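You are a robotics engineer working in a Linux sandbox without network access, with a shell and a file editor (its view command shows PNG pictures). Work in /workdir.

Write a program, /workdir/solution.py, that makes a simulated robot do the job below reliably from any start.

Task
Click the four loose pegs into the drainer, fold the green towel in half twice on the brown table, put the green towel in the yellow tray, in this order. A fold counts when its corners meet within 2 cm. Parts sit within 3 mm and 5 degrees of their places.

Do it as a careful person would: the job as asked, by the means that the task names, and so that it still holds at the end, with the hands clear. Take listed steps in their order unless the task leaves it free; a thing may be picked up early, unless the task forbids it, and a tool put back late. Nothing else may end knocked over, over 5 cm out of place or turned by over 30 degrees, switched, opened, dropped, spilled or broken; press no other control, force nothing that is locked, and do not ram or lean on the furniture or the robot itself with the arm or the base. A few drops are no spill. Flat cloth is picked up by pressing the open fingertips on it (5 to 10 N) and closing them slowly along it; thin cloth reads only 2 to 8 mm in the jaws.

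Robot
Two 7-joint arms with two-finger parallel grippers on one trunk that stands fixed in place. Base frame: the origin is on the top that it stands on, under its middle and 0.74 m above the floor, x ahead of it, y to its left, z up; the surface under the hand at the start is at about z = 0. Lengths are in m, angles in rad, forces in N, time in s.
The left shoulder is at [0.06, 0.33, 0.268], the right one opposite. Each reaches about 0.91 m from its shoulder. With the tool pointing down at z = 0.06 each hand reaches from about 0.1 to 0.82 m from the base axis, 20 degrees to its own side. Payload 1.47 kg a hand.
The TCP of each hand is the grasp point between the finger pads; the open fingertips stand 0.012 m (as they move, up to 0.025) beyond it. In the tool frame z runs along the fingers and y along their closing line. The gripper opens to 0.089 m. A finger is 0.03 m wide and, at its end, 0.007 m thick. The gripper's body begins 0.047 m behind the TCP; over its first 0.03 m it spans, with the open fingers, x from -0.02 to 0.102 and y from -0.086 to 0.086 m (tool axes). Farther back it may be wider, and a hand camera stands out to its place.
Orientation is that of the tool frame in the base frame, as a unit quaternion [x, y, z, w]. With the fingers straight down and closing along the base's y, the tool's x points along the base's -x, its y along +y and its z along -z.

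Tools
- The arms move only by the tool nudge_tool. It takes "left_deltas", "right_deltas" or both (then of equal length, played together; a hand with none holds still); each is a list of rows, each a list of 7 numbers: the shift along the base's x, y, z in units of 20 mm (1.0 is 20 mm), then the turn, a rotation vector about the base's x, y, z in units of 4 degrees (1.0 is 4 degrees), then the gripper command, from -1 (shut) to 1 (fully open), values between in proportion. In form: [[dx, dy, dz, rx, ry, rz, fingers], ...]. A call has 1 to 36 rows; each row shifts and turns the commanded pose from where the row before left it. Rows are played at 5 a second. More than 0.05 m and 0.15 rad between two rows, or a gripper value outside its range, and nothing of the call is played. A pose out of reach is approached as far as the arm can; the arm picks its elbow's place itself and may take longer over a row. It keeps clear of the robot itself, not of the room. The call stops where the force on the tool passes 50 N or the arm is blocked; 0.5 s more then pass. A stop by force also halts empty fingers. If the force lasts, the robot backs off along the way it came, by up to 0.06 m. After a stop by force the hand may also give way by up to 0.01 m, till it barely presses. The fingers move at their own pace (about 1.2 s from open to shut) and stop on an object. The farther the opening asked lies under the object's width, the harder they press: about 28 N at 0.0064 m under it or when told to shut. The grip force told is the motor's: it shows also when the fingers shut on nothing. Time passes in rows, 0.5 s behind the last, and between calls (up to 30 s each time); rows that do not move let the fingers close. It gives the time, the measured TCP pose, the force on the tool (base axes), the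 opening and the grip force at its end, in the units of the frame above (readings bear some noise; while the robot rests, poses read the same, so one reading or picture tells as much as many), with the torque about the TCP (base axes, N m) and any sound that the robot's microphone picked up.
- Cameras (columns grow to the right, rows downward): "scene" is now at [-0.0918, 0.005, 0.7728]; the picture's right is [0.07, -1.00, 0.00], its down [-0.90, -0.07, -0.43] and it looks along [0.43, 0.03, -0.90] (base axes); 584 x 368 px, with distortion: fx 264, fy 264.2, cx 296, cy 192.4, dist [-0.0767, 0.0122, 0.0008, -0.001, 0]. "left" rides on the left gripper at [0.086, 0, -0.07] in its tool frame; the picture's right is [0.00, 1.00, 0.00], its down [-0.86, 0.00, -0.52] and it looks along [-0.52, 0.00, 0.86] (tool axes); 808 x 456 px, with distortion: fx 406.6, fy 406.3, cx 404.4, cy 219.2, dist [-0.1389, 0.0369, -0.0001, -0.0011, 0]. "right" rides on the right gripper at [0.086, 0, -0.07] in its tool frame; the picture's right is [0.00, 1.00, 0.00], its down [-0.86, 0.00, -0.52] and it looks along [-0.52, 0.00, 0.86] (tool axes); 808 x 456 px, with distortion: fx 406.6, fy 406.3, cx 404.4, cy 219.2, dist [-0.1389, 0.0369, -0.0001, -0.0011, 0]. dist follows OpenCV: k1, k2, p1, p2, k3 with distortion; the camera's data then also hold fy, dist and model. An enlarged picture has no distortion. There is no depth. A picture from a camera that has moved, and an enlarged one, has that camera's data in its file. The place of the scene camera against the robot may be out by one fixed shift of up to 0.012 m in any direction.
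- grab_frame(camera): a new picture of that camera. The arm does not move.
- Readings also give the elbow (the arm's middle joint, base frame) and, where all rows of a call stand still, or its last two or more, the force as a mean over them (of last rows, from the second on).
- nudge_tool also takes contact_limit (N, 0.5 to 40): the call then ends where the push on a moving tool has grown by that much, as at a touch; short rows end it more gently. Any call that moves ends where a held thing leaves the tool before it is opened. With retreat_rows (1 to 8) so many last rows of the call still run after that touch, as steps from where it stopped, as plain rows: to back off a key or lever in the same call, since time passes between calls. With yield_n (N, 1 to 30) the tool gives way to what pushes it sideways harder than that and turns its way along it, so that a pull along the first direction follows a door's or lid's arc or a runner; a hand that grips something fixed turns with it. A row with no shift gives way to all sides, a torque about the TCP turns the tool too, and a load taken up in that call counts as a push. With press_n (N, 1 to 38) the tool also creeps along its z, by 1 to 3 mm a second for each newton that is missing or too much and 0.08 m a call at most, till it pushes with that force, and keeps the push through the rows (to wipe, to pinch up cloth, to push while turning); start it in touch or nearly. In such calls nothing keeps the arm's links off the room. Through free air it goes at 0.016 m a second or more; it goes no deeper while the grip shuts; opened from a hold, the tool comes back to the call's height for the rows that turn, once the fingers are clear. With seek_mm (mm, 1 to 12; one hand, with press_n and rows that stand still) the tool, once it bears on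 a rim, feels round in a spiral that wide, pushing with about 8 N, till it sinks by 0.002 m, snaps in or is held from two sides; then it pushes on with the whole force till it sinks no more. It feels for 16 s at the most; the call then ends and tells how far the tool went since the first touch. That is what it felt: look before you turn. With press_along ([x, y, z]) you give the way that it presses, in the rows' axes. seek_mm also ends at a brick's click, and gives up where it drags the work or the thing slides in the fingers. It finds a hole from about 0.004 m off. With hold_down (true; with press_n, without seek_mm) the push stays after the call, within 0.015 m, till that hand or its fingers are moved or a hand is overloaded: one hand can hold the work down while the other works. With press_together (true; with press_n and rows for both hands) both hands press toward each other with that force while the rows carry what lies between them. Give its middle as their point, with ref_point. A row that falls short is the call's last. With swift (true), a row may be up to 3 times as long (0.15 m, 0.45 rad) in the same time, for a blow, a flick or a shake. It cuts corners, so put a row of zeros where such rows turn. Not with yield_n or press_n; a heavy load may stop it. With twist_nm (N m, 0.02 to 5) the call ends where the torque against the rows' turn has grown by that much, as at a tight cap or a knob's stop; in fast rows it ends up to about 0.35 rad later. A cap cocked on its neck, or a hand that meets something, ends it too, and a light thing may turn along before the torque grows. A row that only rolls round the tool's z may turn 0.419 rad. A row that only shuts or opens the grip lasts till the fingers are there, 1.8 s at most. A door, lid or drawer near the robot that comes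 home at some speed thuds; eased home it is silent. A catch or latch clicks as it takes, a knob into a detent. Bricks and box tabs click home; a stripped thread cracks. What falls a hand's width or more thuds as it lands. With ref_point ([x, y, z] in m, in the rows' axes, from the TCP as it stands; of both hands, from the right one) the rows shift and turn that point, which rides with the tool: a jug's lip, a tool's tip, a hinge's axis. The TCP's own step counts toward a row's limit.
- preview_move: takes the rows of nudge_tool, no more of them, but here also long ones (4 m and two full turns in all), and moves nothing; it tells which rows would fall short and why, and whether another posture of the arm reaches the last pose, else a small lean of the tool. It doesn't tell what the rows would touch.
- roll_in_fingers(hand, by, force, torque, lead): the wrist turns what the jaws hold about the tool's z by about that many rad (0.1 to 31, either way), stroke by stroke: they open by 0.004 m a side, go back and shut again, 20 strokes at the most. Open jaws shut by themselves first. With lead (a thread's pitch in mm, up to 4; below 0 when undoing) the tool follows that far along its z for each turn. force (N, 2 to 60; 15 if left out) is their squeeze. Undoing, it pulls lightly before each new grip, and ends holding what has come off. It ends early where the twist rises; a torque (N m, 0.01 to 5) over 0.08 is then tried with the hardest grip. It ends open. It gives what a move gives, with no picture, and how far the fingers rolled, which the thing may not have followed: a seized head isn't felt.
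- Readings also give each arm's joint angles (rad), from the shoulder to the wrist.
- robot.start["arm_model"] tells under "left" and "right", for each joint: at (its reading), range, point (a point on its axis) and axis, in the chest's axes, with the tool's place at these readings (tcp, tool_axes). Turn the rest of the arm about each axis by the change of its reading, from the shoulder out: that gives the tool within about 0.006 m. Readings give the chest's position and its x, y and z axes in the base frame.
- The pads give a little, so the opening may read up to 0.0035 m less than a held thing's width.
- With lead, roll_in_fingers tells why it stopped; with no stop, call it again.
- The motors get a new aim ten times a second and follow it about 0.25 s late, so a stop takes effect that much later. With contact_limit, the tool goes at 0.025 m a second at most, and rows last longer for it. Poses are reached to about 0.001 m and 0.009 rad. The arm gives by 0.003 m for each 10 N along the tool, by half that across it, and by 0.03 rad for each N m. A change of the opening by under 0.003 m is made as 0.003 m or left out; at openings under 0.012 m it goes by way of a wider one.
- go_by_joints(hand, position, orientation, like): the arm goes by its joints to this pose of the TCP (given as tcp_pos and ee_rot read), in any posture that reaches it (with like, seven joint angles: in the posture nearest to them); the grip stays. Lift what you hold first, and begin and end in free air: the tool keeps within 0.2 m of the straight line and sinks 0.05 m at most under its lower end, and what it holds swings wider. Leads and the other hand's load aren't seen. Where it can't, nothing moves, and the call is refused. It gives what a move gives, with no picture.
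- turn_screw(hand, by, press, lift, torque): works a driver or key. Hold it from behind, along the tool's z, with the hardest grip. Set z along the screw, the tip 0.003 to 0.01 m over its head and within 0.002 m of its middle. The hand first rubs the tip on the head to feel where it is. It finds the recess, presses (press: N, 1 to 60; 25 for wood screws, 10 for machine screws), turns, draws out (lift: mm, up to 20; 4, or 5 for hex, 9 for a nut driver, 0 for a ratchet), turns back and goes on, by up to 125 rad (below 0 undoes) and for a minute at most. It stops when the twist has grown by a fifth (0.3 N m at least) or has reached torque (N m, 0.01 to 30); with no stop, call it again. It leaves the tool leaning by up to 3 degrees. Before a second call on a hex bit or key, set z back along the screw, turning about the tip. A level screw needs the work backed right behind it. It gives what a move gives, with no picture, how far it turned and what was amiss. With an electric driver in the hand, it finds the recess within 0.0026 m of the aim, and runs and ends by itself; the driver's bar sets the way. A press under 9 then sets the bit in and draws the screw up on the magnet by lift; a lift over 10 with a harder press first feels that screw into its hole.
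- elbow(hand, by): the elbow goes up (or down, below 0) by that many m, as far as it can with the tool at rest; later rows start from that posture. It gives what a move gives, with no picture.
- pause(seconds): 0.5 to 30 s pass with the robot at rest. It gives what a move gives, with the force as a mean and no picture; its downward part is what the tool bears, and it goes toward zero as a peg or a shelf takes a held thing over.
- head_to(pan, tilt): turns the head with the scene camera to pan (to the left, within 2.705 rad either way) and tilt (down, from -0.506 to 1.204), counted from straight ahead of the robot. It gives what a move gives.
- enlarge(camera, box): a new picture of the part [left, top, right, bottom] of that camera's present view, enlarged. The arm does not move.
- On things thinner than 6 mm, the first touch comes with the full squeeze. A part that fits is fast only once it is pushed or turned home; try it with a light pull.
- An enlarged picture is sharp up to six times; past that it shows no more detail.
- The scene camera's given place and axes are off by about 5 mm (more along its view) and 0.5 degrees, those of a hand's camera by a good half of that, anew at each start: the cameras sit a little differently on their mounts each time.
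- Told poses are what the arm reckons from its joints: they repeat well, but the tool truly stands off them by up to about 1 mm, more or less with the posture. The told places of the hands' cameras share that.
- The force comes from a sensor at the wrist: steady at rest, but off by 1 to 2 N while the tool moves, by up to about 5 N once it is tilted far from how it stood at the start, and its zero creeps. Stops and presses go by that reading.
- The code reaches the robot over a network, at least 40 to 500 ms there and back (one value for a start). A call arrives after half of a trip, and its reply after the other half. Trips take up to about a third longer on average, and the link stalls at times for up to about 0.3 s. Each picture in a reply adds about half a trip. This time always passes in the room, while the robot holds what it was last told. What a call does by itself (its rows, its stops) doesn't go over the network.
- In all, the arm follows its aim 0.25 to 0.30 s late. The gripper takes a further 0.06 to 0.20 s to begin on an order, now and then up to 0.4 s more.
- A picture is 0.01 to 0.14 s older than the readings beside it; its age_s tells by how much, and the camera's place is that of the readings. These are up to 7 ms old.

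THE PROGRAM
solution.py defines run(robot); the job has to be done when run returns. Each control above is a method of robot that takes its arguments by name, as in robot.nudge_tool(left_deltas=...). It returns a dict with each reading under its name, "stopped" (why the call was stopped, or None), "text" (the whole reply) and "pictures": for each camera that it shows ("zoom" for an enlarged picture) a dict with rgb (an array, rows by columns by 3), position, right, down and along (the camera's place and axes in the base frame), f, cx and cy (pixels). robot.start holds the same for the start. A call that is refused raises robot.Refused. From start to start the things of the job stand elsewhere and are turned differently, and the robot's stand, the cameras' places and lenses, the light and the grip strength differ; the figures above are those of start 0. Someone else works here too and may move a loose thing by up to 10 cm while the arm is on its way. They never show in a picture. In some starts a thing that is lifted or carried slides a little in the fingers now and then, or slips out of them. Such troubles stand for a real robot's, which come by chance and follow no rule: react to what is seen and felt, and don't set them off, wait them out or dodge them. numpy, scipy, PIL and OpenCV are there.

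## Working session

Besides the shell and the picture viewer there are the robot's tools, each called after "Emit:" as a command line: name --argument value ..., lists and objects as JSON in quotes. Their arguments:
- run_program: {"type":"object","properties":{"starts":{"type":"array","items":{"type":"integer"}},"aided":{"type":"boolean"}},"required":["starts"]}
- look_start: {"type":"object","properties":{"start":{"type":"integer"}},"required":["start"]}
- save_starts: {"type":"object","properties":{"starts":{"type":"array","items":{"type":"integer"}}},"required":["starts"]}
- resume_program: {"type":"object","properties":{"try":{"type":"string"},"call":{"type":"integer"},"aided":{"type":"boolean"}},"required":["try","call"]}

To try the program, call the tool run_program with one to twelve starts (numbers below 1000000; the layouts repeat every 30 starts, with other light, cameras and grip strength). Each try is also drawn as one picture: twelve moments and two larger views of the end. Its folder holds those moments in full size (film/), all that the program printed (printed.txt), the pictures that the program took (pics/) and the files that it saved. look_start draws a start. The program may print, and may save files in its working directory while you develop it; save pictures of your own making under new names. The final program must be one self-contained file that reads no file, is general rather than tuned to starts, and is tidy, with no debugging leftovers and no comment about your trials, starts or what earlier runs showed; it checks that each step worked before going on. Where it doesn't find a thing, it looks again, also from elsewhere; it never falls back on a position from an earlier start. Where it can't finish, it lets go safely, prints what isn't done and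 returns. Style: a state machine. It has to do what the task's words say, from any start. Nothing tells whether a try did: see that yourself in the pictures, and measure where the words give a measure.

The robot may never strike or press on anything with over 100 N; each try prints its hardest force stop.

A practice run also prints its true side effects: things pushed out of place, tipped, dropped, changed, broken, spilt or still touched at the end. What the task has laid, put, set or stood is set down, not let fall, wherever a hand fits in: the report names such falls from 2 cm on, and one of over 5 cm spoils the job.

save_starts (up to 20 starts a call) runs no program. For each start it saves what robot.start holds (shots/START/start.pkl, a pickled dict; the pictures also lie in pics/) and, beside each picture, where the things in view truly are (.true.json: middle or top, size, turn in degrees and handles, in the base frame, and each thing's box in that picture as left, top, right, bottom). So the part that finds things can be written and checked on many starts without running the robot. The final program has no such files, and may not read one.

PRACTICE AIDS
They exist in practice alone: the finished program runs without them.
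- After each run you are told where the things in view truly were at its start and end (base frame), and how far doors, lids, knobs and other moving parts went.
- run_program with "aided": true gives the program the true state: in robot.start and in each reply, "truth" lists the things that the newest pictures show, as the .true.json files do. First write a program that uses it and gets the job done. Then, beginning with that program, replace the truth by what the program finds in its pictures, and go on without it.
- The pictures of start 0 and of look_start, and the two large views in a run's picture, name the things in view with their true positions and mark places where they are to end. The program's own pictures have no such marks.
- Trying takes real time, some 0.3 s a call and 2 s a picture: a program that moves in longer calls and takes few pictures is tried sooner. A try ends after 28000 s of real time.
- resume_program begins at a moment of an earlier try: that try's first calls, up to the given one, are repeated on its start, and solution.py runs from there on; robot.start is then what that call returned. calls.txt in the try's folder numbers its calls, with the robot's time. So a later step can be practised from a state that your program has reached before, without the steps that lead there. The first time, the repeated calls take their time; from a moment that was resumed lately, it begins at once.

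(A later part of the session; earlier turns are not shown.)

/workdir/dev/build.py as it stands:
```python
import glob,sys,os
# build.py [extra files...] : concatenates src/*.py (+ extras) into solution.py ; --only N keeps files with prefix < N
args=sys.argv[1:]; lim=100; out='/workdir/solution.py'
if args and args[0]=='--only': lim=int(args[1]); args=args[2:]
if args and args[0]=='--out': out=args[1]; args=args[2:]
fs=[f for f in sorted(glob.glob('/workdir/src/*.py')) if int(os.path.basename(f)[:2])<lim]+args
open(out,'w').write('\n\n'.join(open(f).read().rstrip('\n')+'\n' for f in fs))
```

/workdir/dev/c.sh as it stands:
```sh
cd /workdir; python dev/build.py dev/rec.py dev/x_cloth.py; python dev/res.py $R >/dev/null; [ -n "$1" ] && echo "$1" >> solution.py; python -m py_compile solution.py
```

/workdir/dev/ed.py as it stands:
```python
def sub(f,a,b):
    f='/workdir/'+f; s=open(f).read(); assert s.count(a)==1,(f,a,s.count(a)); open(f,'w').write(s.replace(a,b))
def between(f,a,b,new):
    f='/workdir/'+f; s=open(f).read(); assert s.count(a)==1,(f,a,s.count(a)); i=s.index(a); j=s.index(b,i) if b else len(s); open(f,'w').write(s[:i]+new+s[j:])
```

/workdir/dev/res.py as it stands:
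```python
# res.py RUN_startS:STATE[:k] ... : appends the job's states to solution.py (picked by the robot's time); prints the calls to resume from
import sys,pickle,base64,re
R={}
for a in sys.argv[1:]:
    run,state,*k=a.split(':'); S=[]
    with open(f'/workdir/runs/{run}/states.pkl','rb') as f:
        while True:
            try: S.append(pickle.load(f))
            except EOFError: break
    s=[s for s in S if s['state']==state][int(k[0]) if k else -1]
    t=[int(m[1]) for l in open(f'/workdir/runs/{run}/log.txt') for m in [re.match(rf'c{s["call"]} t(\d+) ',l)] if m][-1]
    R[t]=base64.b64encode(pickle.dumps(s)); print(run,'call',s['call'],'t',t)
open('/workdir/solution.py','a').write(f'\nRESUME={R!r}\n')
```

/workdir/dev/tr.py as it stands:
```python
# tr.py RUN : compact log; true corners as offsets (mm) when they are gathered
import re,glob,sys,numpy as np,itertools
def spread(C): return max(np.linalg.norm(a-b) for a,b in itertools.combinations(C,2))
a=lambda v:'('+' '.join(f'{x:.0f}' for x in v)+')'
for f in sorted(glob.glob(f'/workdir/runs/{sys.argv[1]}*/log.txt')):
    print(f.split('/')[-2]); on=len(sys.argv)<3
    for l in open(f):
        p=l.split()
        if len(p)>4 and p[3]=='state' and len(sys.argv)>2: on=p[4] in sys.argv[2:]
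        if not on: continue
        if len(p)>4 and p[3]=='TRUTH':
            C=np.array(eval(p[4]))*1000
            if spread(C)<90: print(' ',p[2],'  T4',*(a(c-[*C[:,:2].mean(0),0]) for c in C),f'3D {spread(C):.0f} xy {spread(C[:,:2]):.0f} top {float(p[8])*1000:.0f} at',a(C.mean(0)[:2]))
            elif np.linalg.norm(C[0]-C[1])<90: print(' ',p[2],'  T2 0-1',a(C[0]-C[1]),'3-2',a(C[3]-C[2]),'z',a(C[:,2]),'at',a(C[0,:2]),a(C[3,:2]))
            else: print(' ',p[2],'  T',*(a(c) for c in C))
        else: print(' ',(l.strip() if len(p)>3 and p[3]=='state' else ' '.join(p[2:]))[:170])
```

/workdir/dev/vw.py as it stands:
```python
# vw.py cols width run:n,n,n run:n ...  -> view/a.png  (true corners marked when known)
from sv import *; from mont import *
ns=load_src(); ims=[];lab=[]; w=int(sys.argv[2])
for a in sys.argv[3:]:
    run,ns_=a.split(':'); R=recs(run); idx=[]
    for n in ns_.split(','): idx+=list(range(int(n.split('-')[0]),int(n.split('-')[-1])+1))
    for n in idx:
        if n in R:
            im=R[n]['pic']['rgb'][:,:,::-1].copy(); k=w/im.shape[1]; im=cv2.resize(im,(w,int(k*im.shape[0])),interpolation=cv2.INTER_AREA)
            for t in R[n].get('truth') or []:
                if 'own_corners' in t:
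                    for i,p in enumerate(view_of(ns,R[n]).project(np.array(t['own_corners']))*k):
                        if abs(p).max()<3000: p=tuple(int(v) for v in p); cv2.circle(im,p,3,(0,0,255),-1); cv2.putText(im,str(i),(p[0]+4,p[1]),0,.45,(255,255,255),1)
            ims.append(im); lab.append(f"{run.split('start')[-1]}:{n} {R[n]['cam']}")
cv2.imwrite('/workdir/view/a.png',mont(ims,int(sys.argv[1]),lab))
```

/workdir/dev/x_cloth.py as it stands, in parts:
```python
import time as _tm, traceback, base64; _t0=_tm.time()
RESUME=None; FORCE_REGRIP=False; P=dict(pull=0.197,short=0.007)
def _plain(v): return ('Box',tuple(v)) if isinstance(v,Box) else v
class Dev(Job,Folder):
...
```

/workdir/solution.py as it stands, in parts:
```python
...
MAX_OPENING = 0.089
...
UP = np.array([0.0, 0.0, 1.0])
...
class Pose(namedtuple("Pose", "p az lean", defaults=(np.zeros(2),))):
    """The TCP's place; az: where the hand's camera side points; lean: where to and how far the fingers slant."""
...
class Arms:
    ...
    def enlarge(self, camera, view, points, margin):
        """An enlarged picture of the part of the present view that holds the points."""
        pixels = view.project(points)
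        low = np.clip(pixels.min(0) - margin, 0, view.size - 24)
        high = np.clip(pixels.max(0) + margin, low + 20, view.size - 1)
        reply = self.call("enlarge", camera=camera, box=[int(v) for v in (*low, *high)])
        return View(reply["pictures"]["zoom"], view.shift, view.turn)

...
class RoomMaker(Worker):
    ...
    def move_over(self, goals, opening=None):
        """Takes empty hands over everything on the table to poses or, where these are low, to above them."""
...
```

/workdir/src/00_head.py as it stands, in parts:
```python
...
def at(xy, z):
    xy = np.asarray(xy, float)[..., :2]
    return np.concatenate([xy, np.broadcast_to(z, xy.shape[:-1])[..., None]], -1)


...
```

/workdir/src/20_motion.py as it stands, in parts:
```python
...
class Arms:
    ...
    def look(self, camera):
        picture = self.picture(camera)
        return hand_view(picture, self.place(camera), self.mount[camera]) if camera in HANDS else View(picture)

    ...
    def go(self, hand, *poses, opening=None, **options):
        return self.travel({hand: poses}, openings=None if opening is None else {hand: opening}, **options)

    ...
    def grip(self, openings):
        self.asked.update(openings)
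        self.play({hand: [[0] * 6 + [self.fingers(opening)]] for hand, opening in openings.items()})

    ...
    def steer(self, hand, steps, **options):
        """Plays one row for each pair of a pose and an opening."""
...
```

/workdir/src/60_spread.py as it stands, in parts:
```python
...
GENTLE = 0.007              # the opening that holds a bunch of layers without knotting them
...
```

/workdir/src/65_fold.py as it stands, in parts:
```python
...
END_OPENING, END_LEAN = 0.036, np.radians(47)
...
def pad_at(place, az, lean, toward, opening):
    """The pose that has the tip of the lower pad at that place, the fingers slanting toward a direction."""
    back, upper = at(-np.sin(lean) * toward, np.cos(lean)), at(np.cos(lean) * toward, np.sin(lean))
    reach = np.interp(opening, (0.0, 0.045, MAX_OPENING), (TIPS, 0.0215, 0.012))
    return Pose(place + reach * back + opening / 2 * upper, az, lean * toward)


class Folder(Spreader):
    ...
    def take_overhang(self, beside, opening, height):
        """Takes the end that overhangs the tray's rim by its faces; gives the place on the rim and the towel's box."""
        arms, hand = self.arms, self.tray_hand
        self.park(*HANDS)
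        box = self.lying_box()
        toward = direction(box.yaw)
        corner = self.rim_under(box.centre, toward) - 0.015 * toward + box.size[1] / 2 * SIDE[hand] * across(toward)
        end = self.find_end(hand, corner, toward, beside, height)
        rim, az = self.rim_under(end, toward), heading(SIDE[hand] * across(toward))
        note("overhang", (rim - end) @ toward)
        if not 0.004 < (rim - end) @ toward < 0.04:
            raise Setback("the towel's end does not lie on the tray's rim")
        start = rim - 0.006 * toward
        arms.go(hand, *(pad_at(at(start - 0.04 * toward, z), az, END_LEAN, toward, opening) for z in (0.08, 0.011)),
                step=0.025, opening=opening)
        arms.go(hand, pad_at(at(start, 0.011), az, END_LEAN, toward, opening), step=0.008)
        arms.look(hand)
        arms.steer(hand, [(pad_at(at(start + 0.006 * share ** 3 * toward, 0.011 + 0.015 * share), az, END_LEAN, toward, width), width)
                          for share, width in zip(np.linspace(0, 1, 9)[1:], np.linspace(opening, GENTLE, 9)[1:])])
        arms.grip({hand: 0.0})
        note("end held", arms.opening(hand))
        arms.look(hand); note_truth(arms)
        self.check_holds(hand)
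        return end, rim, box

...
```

Emit:
resume_program --try "051_start202" --call 161 --aided true

```text
start 202: the program ran to its end; ended at 398 s after 74 calls; force stops 0; side effects: none; picture: runs/056_start202/film.png
truly, at the start (base frame, m): drainer peg middle [0.021, 0.176, 0.061], turned -109.0 degrees; drainer peg middle [0.068, 0.16, 0.061], turned -109.0 degrees; drainer peg middle [0.004, 0.129, 0.061], turned -109.0 degrees; drainer peg middle [0.051, 0.113, 0.061], turned -109.0 degrees; green towel middle [0.25, -0.082, 0.021], its own corners [[0.157, -0.08, 0.001], [0.245, -0.133, 0.001], [0.377, -0.078, 0.001], [0.288, -0.133, 0.003]], 20% lying open; yellow tray top [0.29, -0.394, 0.004], turned 115.0 degrees; glassware drainer middle [0.225, 0.205, 0.064], turned -90.0 degrees; yellow tray middle [0.29, -0.394, 0.011], turned -65.0 degrees
truly, at the end (base frame, m): drainer peg middle [0.021, 0.176, 0.061], turned -109.0 degrees; drainer peg middle [0.068, 0.16, 0.061], turned -109.0 degrees; drainer peg middle [0.004, 0.129, 0.061], turned -109.0 degrees; drainer peg middle [0.051, 0.113, 0.061], turned -109.0 degrees; green towel middle [0.286, -0.388, 0.008], its own corners [[0.379, -0.411, 0.011], [0.382, -0.414, 0.009], [0.402, -0.411, 0.006], [0.398, -0.41, 0.005]], 28% lying open; brown table top [0.285, -0.08, 0.0], turned 90.0 degrees; yellow tray top [0.29, -0.392, 0.004], turned 116.0 degrees; yellow tray middle [0.29, -0.392, 0.011], turned -64.0 degrees; glassware drainer middle [0.225, 0.205, 0.064], turned -90.0 degrees; peg block middle [0.036, 0.145, 0.01], turned -109.0 degrees
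```

```bash
cd /workdir; python dev/tr.py 056; cd dev; python vw.py 4 470 056_start202:9-20
```

```text
056_start202
  c163 t285 v1 state fold_twice 9
  v2   T2 0-1 (-7 -1 -2) 3-2 (-5 -2 0) z (27 29 1 1) at (403 -335) (407 25)
  v2 box ([0.3348,-0.1238] 1.56 [0.2988,0.1328])
  v3 end right [0.3581,-0.3343]
  v3 overhang 0.011
  v4 end held 0.0025
  v5   T2 0-1 (-7 -2 1) 3-2 (-5 -2 0) z (34 33 1 1) at (403 -327) (407 25)
  v6 end left [0.3509,-0.1635]
  v6 excess 0.007739
  v6   T2 0-1 (-8 -1 2) 3-2 (-5 -1 0) z (111 109 1 1) at (401 -496) (401 -165)
  v7 end left [0.3509,-0.1724]
  v7 excess -0.001192
  v7   T2 0-1 (-8 -2 2) 3-2 (-5 -1 0) z (113 111 1 1) at (401 -501) (401 -174)
  v9   T4 (-5 -4 32) (3 -5 27) (3 5 1) (-1 4 1) 3D 33 xy 12 top 41 at (402 -178)
  v10   T4 (-4 -1 8) (2 0 6) (3 1 2) (-2 -1 1) 3D 9 xy 7 top 41 at (403 -173)
  c192 t331 v10 state carry 144
  v11   T4 (-4 -1 8) (2 0 6) (3 1 2) (-2 -1 1) 3D 9 xy 7 top 41 at (403 -173)
  v11 box ([0.3232,-0.2237] 1.571 [0.1005,0.1395])
  v12 end right [0.3455,-0.3357]
  v12 overhang 0.0125
  v13 end held 0.0076
  v14   T4 (-4 -0 8) (2 -0 6) (4 2 2) (-1 -1 1) 3D 10 xy 8 top 45 at (402 -174)
  v15   T4 (-6 -9 11) (-1 -9 9) (5 11 6) (2 8 5) 3D 23 xy 23 top 34 at (430 -371)
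  v16   T4 (-6 -10 11) (-1 -9 9) (5 10 6) (2 8 5) 3D 23 xy 23 top 22 at (430 -370)
  v17   T4 (-6 -10 11) (-1 -9 9) (5 10 6) (2 8 5) 3D 23 xy 23 top 22 at (430 -370)
  c214 t364 v17 state tidy_up 221
  v19 tray now [0.078,-0.059] 1.117
  v19 rim [0.4657,-0.5165,0.036] 1.566 0.0029 [-0.2,-0.7,0.3]
  v20 tray now [-0.001,0.002] 0
  v21   T4 (-11 0 11) (-8 -2 9) (12 0 6) (8 2 5) 3D 24 xy 23 top 22 at (390 -412)
  v22   T4 (-11 0 11) (-8 -2 9) (12 0 6) (8 2 5) 3D 24 xy 23 top 22 at (390 -412)
```

View /workdir/view/a.png

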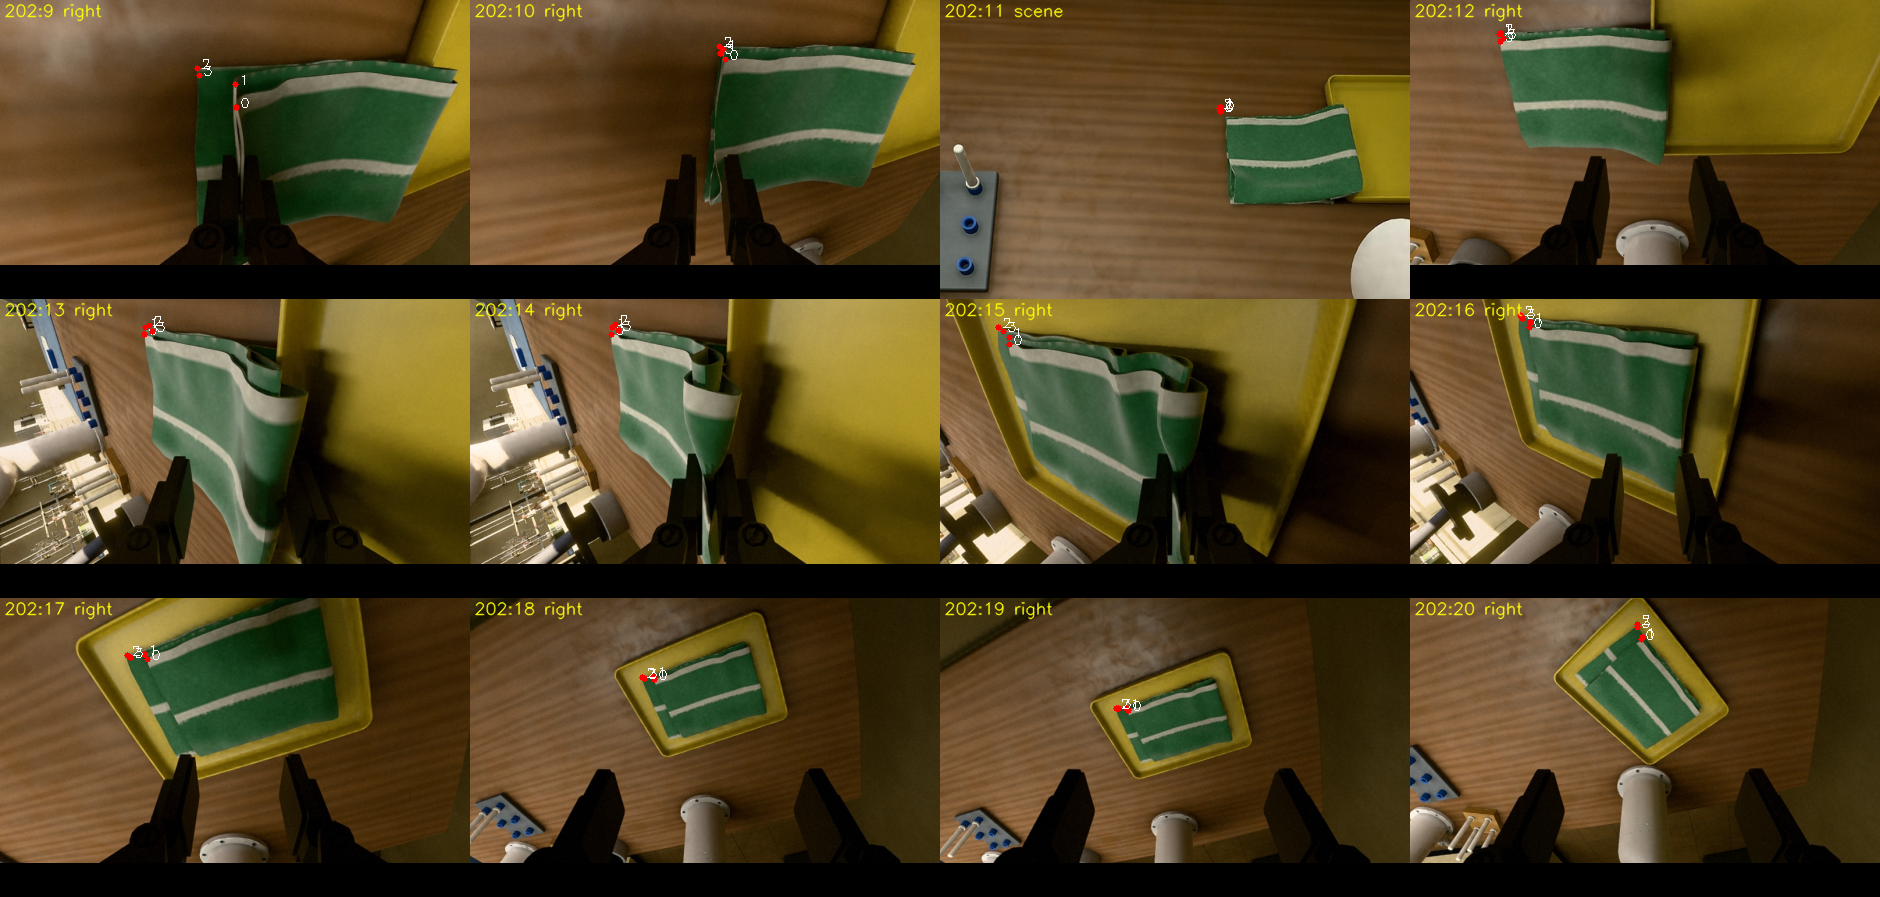

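```bash
cd /workdir; python - <<'EOF'
import sys; sys.path.insert(0,'dev')
from ed import *
f='src/65_fold.py'
between(f,'        arms.steer(hand, [(pad_at(at(start + 0.006 * share','        arms.grip({hand: 0.0})','''        lifted = at(rim - P['back'] * toward, P['lift'])
        arms.go(hand, *(pad_at(place, az, END_LEAN, toward, opening) for place in (at(start, 0.024), lifted)), step=0.005)
        arms.look(hand)
        arms.steer(hand, [(pad_at(lifted, az, END_LEAN, toward, width), width) for width in np.linspace(opening, GENTLE, 9)[1:]])
''')
sub('dev/x_cloth.py',"pull=0.197","pull=0.2,back=0.003,lift=0.031")
EOF
R="056_start202:carry" sh dev/c.sh "Dev.tidy_up=lambda self: None"
```

```text
(no output)
```

Emit:
resume_program --try "056_start202" --call 192 --aided true

```text
start 202: the program ran to its end; ended at 365 s after 26 calls; force stops 0; side effects: none; picture: runs/057_start202/film.png
truly, at the start (base frame, m): drainer peg middle [0.021, 0.176, 0.061], turned -109.0 degrees; drainer peg middle [0.068, 0.16, 0.061], turned -109.0 degrees; drainer peg middle [0.004, 0.129, 0.061], turned -109.0 degrees; drainer peg middle [0.051, 0.113, 0.061], turned -109.0 degrees; green towel middle [0.25, -0.082, 0.021], its own corners [[0.157, -0.08, 0.001], [0.245, -0.133, 0.001], [0.377, -0.078, 0.001], [0.288, -0.133, 0.003]], 20% lying open; yellow tray top [0.29, -0.394, 0.004], turned 115.0 degrees; glassware drainer middle [0.225, 0.205, 0.064], turned -90.0 degrees; yellow tray middle [0.29, -0.394, 0.011], turned -65.0 degrees
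truly, at the end (base frame, m): drainer peg middle [0.021, 0.176, 0.061], turned -109.0 degrees; drainer peg middle [0.068, 0.16, 0.061], turned -109.0 degrees; drainer peg middle [0.004, 0.129, 0.061], turned -109.0 degrees; drainer peg middle [0.051, 0.113, 0.061], turned -109.0 degrees; green towel middle [0.361, -0.442, 0.008], its own corners [[0.424, -0.37, 0.01], [0.427, -0.369, 0.008], [0.422, -0.339, 0.006], [0.419, -0.34, 0.005]], 28% lying open; brown table top [0.285, -0.08, 0.0], turned 90.0 degrees; yellow tray top [0.368, -0.441, 0.004], turned 179.0 degrees; yellow tray middle [0.368, -0.441, 0.011], turned -1.0 degrees; glassware drainer middle [0.225, 0.205, 0.064], turned -90.0 degrees; peg block middle [0.036, 0.145, 0.01], turned -109.0 degrees
```

```bash
cd /workdir; python dev/tr.py 057; cd dev; python vw.py 3 620 057_start202:4-9
```

```text
057_start202
  c194 t333 v1 state carry 130
  v2   T4 (-4 -1 8) (2 0 6) (3 1 2) (-2 -1 1) 3D 9 xy 7 top 41 at (403 -173)
  v2 box ([0.3225,-0.2237] 1.571 [0.1005,0.141])
  v3 end right [0.3435,-0.3357]
  v3 overhang 0.0125
  v5 end held 0.0032
  v6   T4 (-4 0 7) (2 0 6) (4 1 2) (-1 -2 1) 3D 9 xy 8 top 41 at (402 -171)
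  v7   T4 (1 -16 10) (4 -14 8) (-1 16 6) (-4 14 5) 3D 31 xy 31 top 22 at (423 -354)
  v8   T4 (1 -16 10) (4 -14 8) (-1 16 6) (-4 14 5) 3D 31 xy 31 top 19 at (423 -354)
  v9   T4 (1 -16 10) (4 -14 8) (-1 16 6) (-4 14 5) 3D 31 xy 31 top 19 at (423 -354)
  c218 t364 v9 state <lambda> 220
```

View /workdir/view/a.png

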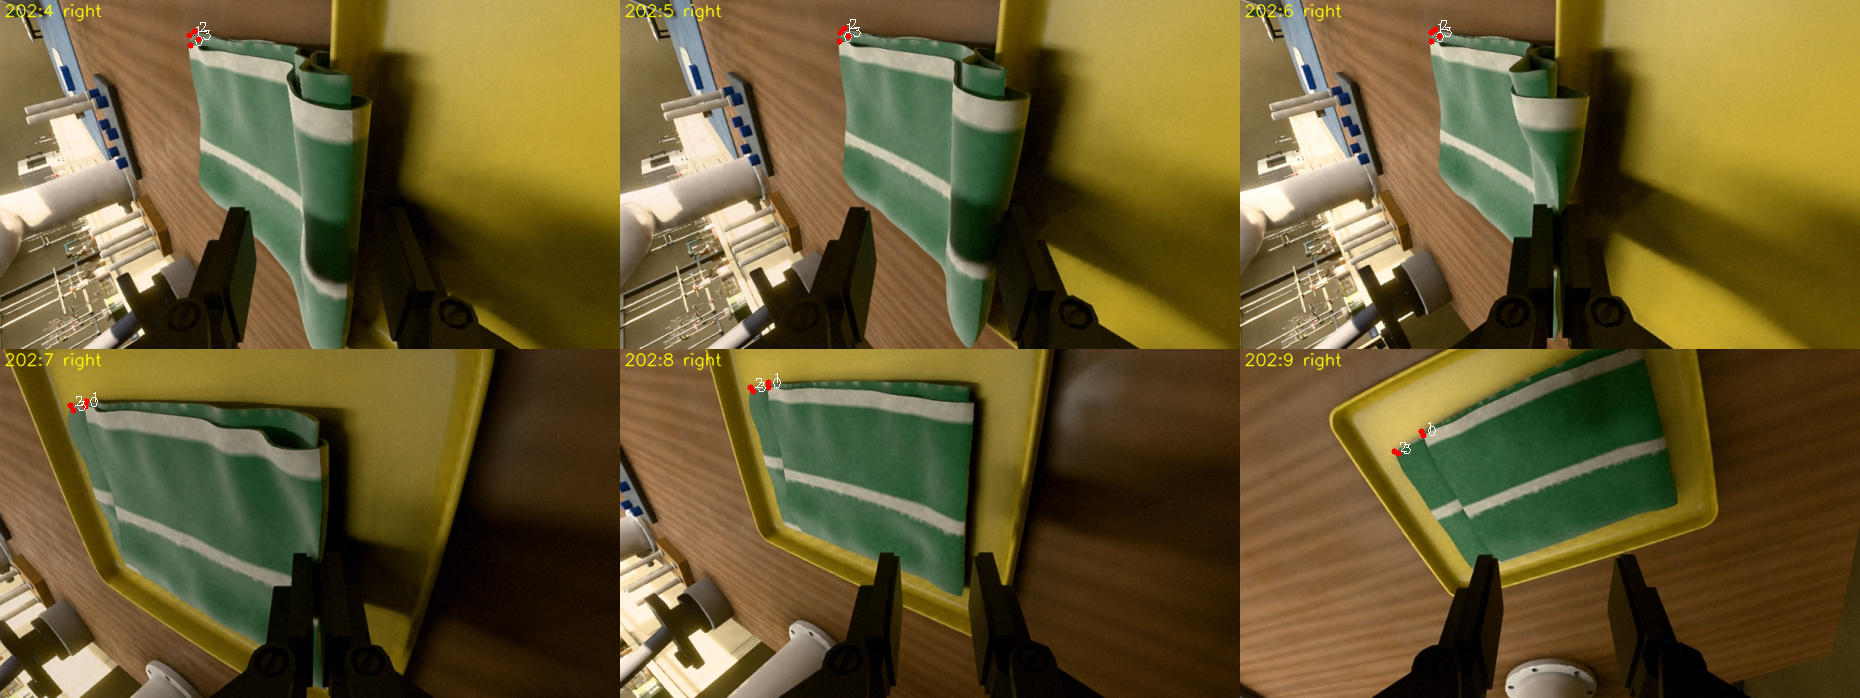

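```bash
cd /workdir; cat runs/057_start202/calls.txt | tail -28 | cut -c1-260; grep -n "^19[2-9]\|^20[0-6]" runs/056_start202/elbows.txt | cut -c1-220; grep -n "^19[2-9]\|^20[0-6]" runs/057_start202/elbows.txt | cut -c1-220;  cd dev; python vw.py 2 800 057_start202:3,4 056_start202:12,13
```

```text
191 331.4 s nudge_tool
192 331.6 s grab_frame
193 332.8 s pause
194 332.9 s grab_frame
195 334.5 s nudge_tool
196 336.3 s go_by_joints
197 336.5 s enlarge
198 338.0 s go_by_joints
199 339.1 s nudge_tool
200 339.2 s grab_frame
201 342.9 s nudge_tool
202 344.5 s nudge_tool
203 344.7 s grab_frame
204 346.4 s nudge_tool
205 346.6 s grab_frame
206 349.0 s nudge_tool
207 350.2 s nudge_tool
208 350.4 s grab_frame
209 354.9 s nudge_tool
210 355.1 s grab_frame
211 356.5 s nudge_tool
212 359.1 s nudge_tool
213 359.3 s grab_frame
214 360.9 s nudge_tool
215 362.0 s go_by_joints
216 363.3 s go_by_joints
217 364.4 s nudge_tool
218 364.5 s grab_frame
22:193 nudge_tool [0.36,0.28,0.26] [-0.07,0.29,0.53] [-0.2,-0.63,0.28,2.48,0.18,1.27,-0.02] [0.35,-0.14,0.24] [-0.05,-0.28,0.54] [-0.15,-0.55,0.63,2.42,0.34,1.2,0.22]
23:194 go_by_joints [0.36,0.28,0.26] [-0.07,0.29,0.53] [-0.2,-0.63,0.28,2.48,0.18,1.27,-0.02] [0.36,-0.47,0.26] [-0.03,-0.32,0.55] [-0.24,-0.5,-0.18,2.41,-0.09,1.22,-0.37]
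24:196 go_by_joints [0.36,0.28,0.26] [-0.07,0.29,0.53] [-0.2,-0.63,0.28,2.48,0.18,1.27,-0.02] [0.35,-0.32,0.24] [-0.07,-0.27,0.53] [-0.35,-0.66,0.32,2.56,0.21,1.23,-0.16]
25:197 nudge_tool [0.36,0.28,0.26] [-0.07,0.29,0.53] [-0.2,-0.63,0.28,2.48,0.18,1.27,-0.02] [0.35,-0.32,0.17] [-0.05,-0.27,0.54] [-0.33,-0.59,0.35,2.71,0.23,1.,-0.16]
26:199 nudge_tool [0.36,0.28,0.26] [-0.07,0.29,0.53] [-0.2,-0.63,0.28,2.48,0.18,1.27,-0.02] [0.34,-0.37,0.04] [0.15,-0.38,0.55] [-0.36,0.17,-0.22,2.57,0.8,1.1,-1.22]
27:200 nudge_tool [0.36,0.28,0.26] [-0.07,0.29,0.53] [-0.2,-0.63,0.28,2.48,0.18,1.27,-0.02] [0.34,-0.33,0.04] [0.14,-0.36,0.55] [-0.3,0.13,-0.17,2.64,0.88,1.05,-1.2]
28:202 nudge_tool [0.36,0.28,0.26] [-0.07,0.29,0.53] [-0.2,-0.63,0.28,2.48,0.18,1.27,-0.02] [0.35,-0.34,0.05] [0.14,-0.37,0.55] [-0.32,0.14,-0.18,2.61,0.84,1.08,-1.19]
29:203 nudge_tool [0.36,0.28,0.26] [-0.07,0.29,0.53] [-0.2,-0.63,0.28,2.48,0.18,1.27,-0.02] [0.35,-0.34,0.05] [0.14,-0.37,0.55] [-0.32,0.13,-0.18,2.61,0.84,1.07,-1.19]
30:205 nudge_tool [0.36,0.28,0.26] [-0.07,0.29,0.53] [-0.2,-0.63,0.28,2.48,0.18,1.27,-0.02] [0.37,-0.54,0.04] [0.18,-0.41,0.53] [-0.45,0.33,-0.35,2.26,0.55,1.05,-1.19]
1:193 pause [0.36,0.28,0.26] [-0.07,0.29,0.53] [-0.2,-0.63,0.28,2.48,0.18,1.27,-0.02] [0.35,-0.14,0.08] [0.12,-0.3,0.56] [-0.47,0.07,1.19,2.48,-0.42,0.91,0.99]
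2:195 nudge_tool [0.36,0.28,0.26] [-0.07,0.29,0.53] [-0.2,-0.63,0.28,2.48,0.18,1.27,-0.02] [0.35,-0.14,0.24] [-0.05,-0.28,0.54] [-0.15,-0.55,0.62,2.42,0.34,1.2,0.23]
3:196 go_by_joints [0.36,0.28,0.26] [-0.07,0.29,0.53] [-0.2,-0.63,0.28,2.48,0.18,1.27,-0.02] [0.36,-0.48,0.26] [-0.03,-0.32,0.55] [-0.24,-0.49,-0.18,2.41,-0.09,1.23,-0.37]
4:198 go_by_joints [0.36,0.28,0.26] [-0.07,0.29,0.53] [-0.2,-0.63,0.28,2.48,0.18,1.27,-0.02] [0.35,-0.32,0.24] [-0.07,-0.26,0.53] [-0.35,-0.67,0.33,2.56,0.21,1.23,-0.16]
5:199 nudge_tool [0.36,0.28,0.26] [-0.07,0.29,0.53] [-0.2,-0.63,0.28,2.48,0.18,1.27,-0.02] [0.35,-0.32,0.17] [-0.05,-0.27,0.54] [-0.34,-0.59,0.36,2.71,0.23,1.,-0.16]
6:201 nudge_tool [0.36,0.28,0.26] [-0.07,0.29,0.53] [-0.2,-0.63,0.28,2.48,0.18,1.27,-0.02] [0.34,-0.37,0.04] [0.15,-0.38,0.55] [-0.37,0.18,-0.22,2.57,0.8,1.1,-1.23]
7:202 nudge_tool [0.36,0.28,0.26] [-0.07,0.29,0.53] [-0.2,-0.63,0.28,2.48,0.18,1.27,-0.02] [0.34,-0.33,0.04] [0.14,-0.36,0.55] [-0.31,0.12,-0.16,2.64,0.87,1.05,-1.18]
8:204 nudge_tool [0.36,0.28,0.26] [-0.07,0.29,0.53] [-0.2,-0.63,0.28,2.48,0.18,1.27,-0.02] [0.34,-0.32,0.06] [0.12,-0.36,0.56] [-0.31,0.05,-0.17,2.66,0.85,1.08,-1.14]
9:206 nudge_tool [0.36,0.28,0.26] [-0.07,0.29,0.53] [-0.2,-0.63,0.28,2.48,0.18,1.27,-0.02] [0.34,-0.34,0.05] [0.14,-0.37,0.55] [-0.33,0.11,-0.18,2.62,0.83,1.08,-1.17]
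```

View /workdir/view/a.png

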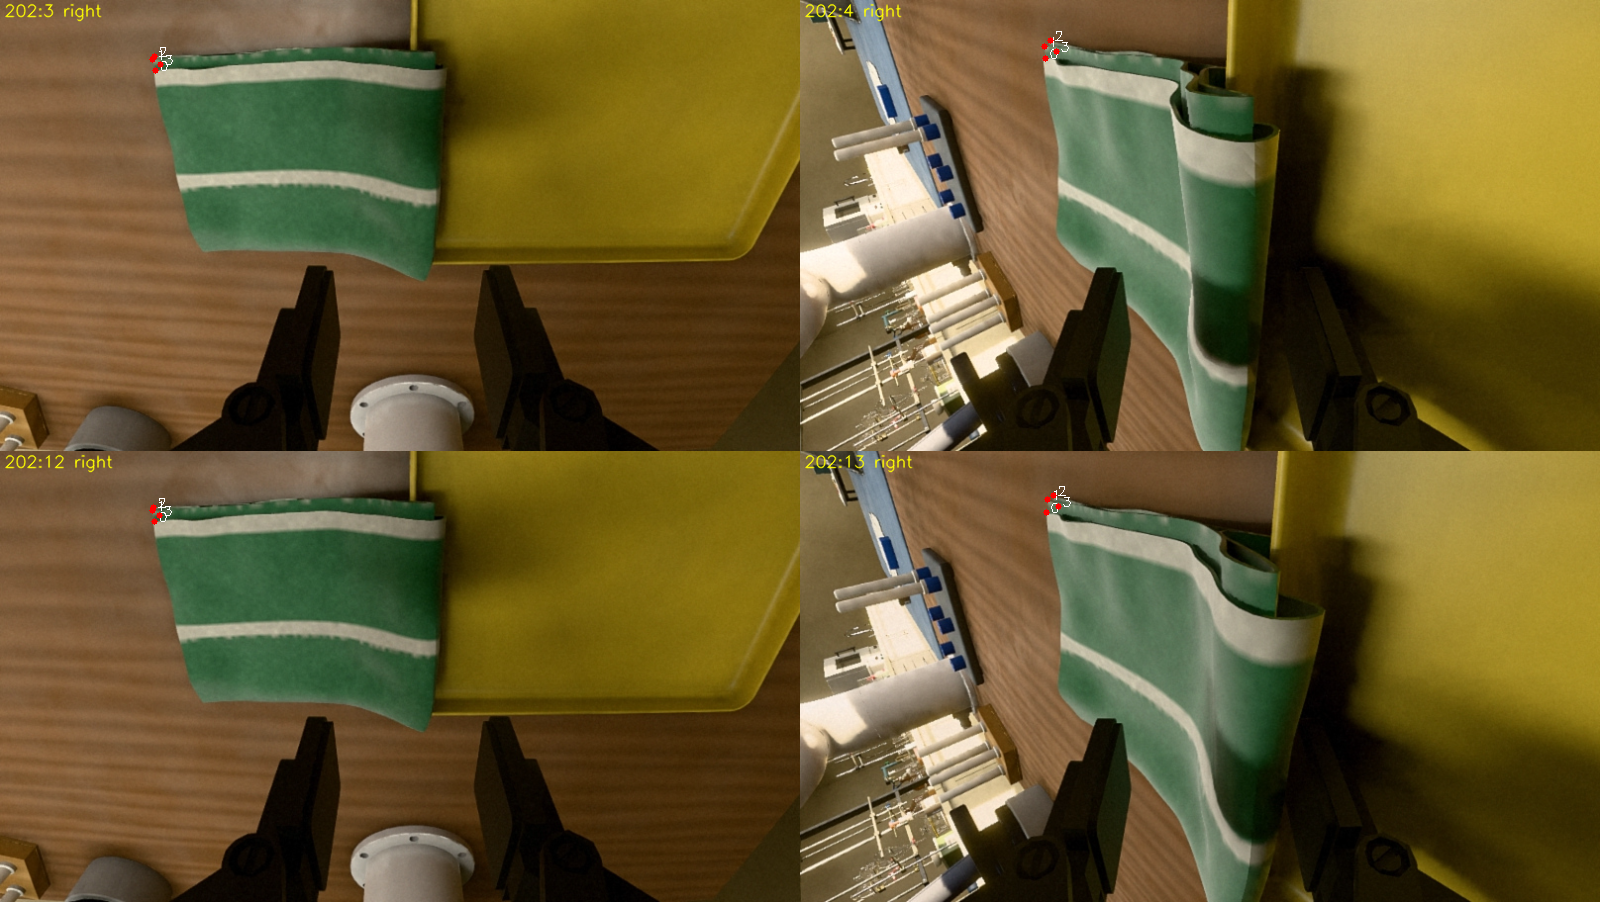

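```bash
cd /workdir; python - <<'EOF'
import sys; sys.path.insert(0,'dev')
from ed import *
f='src/65_fold.py'
sub(f,'for z in (0.08, 0.011)','for z in (0.08, 0.014)')
sub(f,'pad_at(at(start, 0.011)','pad_at(at(start, 0.014)')
EOF
R="056_start202:carry" sh dev/c.sh "Dev.tidy_up=lambda self: None; P.update(lift=0.027,back=0.002)"
```

```text
(no output)
```

Emit:
resume_program --try "056_start202" --call 192 --aided true

```text
start 202: the program ran to its end; ended at 357 s after 19 calls; force stops 0; side effects: cloth tray is still touched; tea towel is still touched; picture: runs/058_start202/film.png
truly, at the start (base frame, m): drainer peg middle [0.021, 0.176, 0.061], turned -109.0 degrees; drainer peg middle [0.068, 0.16, 0.061], turned -109.0 degrees; drainer peg middle [0.004, 0.129, 0.061], turned -109.0 degrees; drainer peg middle [0.051, 0.113, 0.061], turned -109.0 degrees; green towel middle [0.25, -0.082, 0.021], its own corners [[0.157, -0.08, 0.001], [0.245, -0.133, 0.001], [0.377, -0.078, 0.001], [0.288, -0.133, 0.003]], 20% lying open; yellow tray top [0.29, -0.394, 0.004], turned 115.0 degrees; glassware drainer middle [0.225, 0.205, 0.064], turned -90.0 degrees; yellow tray middle [0.29, -0.394, 0.011], turned -65.0 degrees
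truly, at the end (base frame, m): drainer peg middle [0.021, 0.176, 0.061], turned -109.0 degrees; drainer peg middle [0.068, 0.16, 0.061], turned -109.0 degrees; drainer peg middle [0.004, 0.129, 0.061], turned -109.0 degrees; drainer peg middle [0.051, 0.113, 0.061], turned -109.0 degrees; green towel middle [0.368, -0.457, 0.008], its own corners [[0.427, -0.385, 0.008], [0.432, -0.381, 0.007], [0.44, -0.369, 0.002], [0.436, -0.371, 0.001]], 25% lying open; brown table top [0.285, -0.08, 0.0], turned 90.0 degrees; yellow tray middle [0.387, -0.658, 0.011], turned 0.0 degrees; glassware drainer middle [0.225, 0.205, 0.064], turned -90.0 degrees; peg block middle [0.036, 0.145, 0.01], turned -109.0 degrees
```

```bash
cd /workdir; python dev/tr.py 058; cd dev; python vw.py 3 620 058_start202:4-9
```

```text
058_start202
  c194 t333 v1 state carry 3
  v2   T4 (-4 -1 8) (2 0 6) (3 1 2) (-2 -1 1) 3D 9 xy 7 top 41 at (403 -173)
  v2 box ([0.3232,-0.2237] 1.571 [0.1005,0.1395])
  v3 end right [0.3445,-0.3357]
  v3 overhang 0.0125
  v5 end held 0.0036
  v6   T4 (-4 -0 8) (2 -0 6) (4 2 2) (-1 -0 1) 3D 10 xy 8 top 45 at (402 -174)
  v6 SETBACK the right hand fell short of its aim
  v7   T4 (-7 -8 8) (-2 -4 7) (6 8 2) (2 6 1) 3D 21 xy 21 top 42 at (434 -376)
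```

View /workdir/view/a.png

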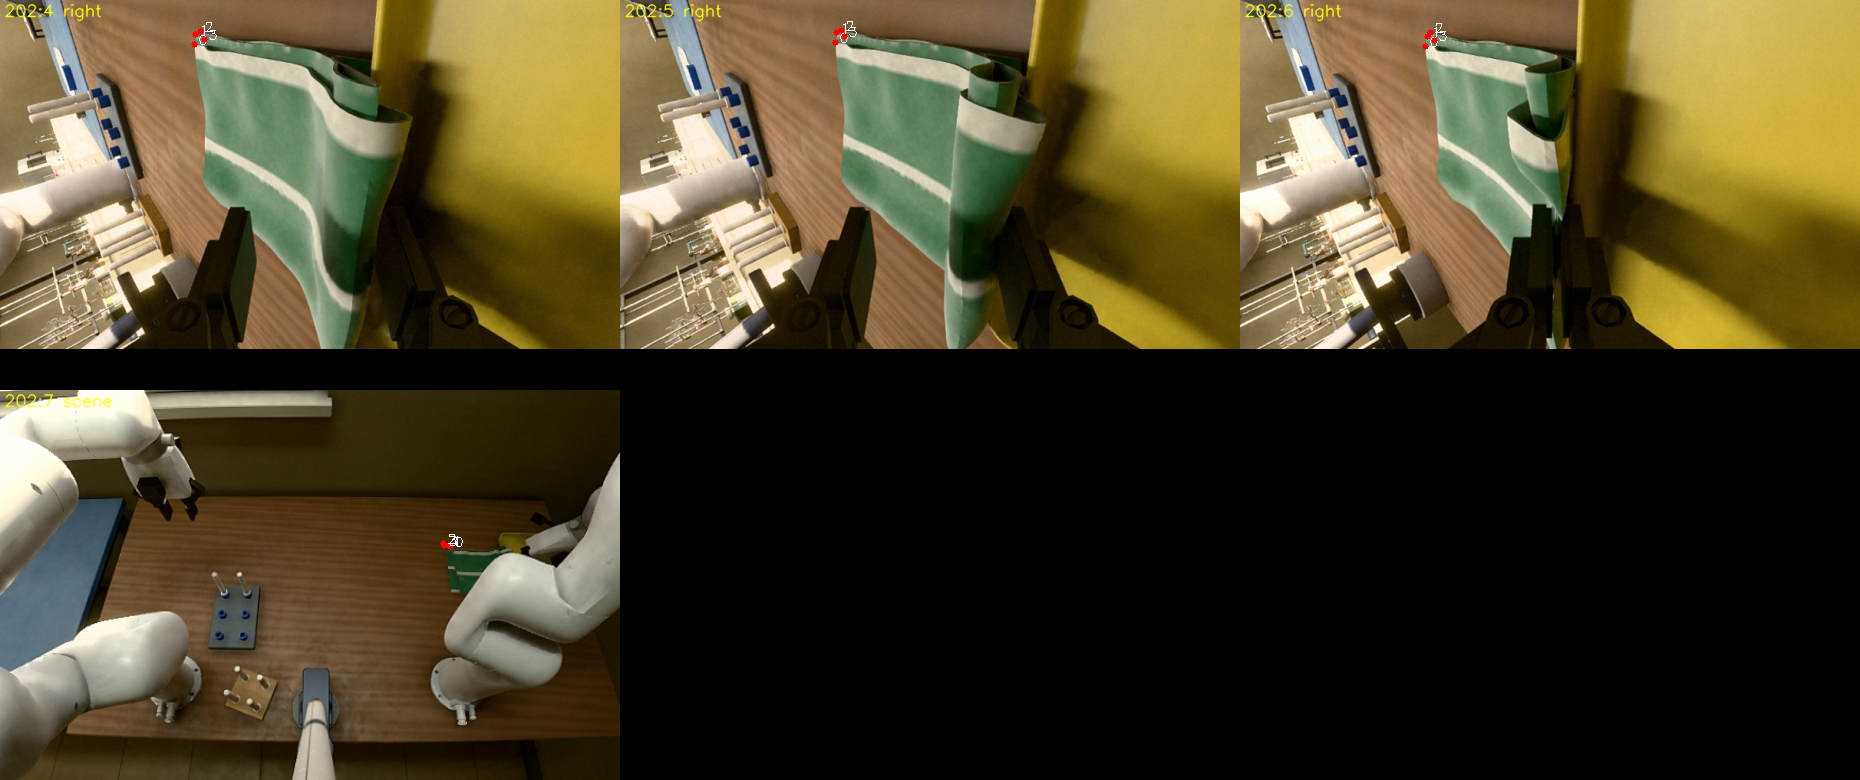

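```bash
cd /workdir; cat > dev/x_c.py <<'EOF'
def side_view(self, y):
    arms, hand = self.arms, self.tray_hand
    p = Pose(np.array([0.47, y, 0.045]), 0.0, np.radians([-25, 0]))
    self.move_over({hand: p}, MAX_OPENING)
    arms.go(hand, p._replace(p=p.p + 0.06 * UP), p, step=0.03, slack=0.02)
    v = arms.look(hand)
    arms.enlarge(hand, v, np.array([(0.405, y - 0.05, -0.005), (0.405, y + 0.07, 0.06)]), 4)
    arms.go(hand, p._replace(p=p.p + 0.1 * UP), step=0.03, slack=0.02)
def carry(self):
    side_view(self, -0.31)
Dev.carry = carry
EOF
cat > dev/c.sh <<'EOF'
cd /workdir; python dev/build.py dev/rec.py dev/x_cloth.py $X; python dev/res.py $R >/dev/null; [ -n "$1" ] && echo "$1" >> solution.py; python -m py_compile solution.py
EOF
X=dev/x_c.py R="056_start202:carry" sh dev/c.sh
```

```text
(no output)
```

Emit:
resume_program --try "056_start202" --call 192 --aided true

```text
start 202: the program ran to its end; ended at 342 s after 9 calls; force stops 0; side effects: none; picture: runs/059_start202/film.png
truly, at the start (base frame, m): drainer peg middle [0.021, 0.176, 0.061], turned -109.0 degrees; drainer peg middle [0.068, 0.16, 0.061], turned -109.0 degrees; drainer peg middle [0.004, 0.129, 0.061], turned -109.0 degrees; drainer peg middle [0.051, 0.113, 0.061], turned -109.0 degrees; green towel middle [0.25, -0.082, 0.021], its own corners [[0.157, -0.08, 0.001], [0.245, -0.133, 0.001], [0.377, -0.078, 0.001], [0.288, -0.133, 0.003]], 20% lying open; yellow tray top [0.29, -0.394, 0.004], turned 115.0 degrees; glassware drainer middle [0.225, 0.205, 0.064], turned -90.0 degrees; yellow tray middle [0.29, -0.394, 0.011], turned -65.0 degrees
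truly, at the end (base frame, m): drainer peg middle [0.021, 0.176, 0.061], turned -109.0 degrees; drainer peg middle [0.068, 0.16, 0.061], turned -109.0 degrees; drainer peg middle [0.004, 0.129, 0.061], turned -109.0 degrees; drainer peg middle [0.051, 0.113, 0.061], turned -109.0 degrees; green towel middle [0.339, -0.257, 0.009], its own corners [[0.399, -0.174, 0.008], [0.405, -0.173, 0.006], [0.406, -0.172, 0.002], [0.401, -0.174, 0.001]], 24% lying open; brown table top [0.285, -0.08, 0.0], turned 90.0 degrees; yellow tray top [0.368, -0.452, 0.004], turned 180.0 degrees; yellow tray middle [0.368, -0.452, 0.011], turned 0.0 degrees; glassware drainer middle [0.225, 0.205, 0.064], turned -90.0 degrees; peg block middle [0.036, 0.145, 0.01], turned -109.0 degrees
```

```bash
cd /workdir; python dev/tr.py 059; cd dev; python vw.py 2 900 059_start202:2-3
```

```text
059_start202
  c194 t333 v1 state carry 2
```

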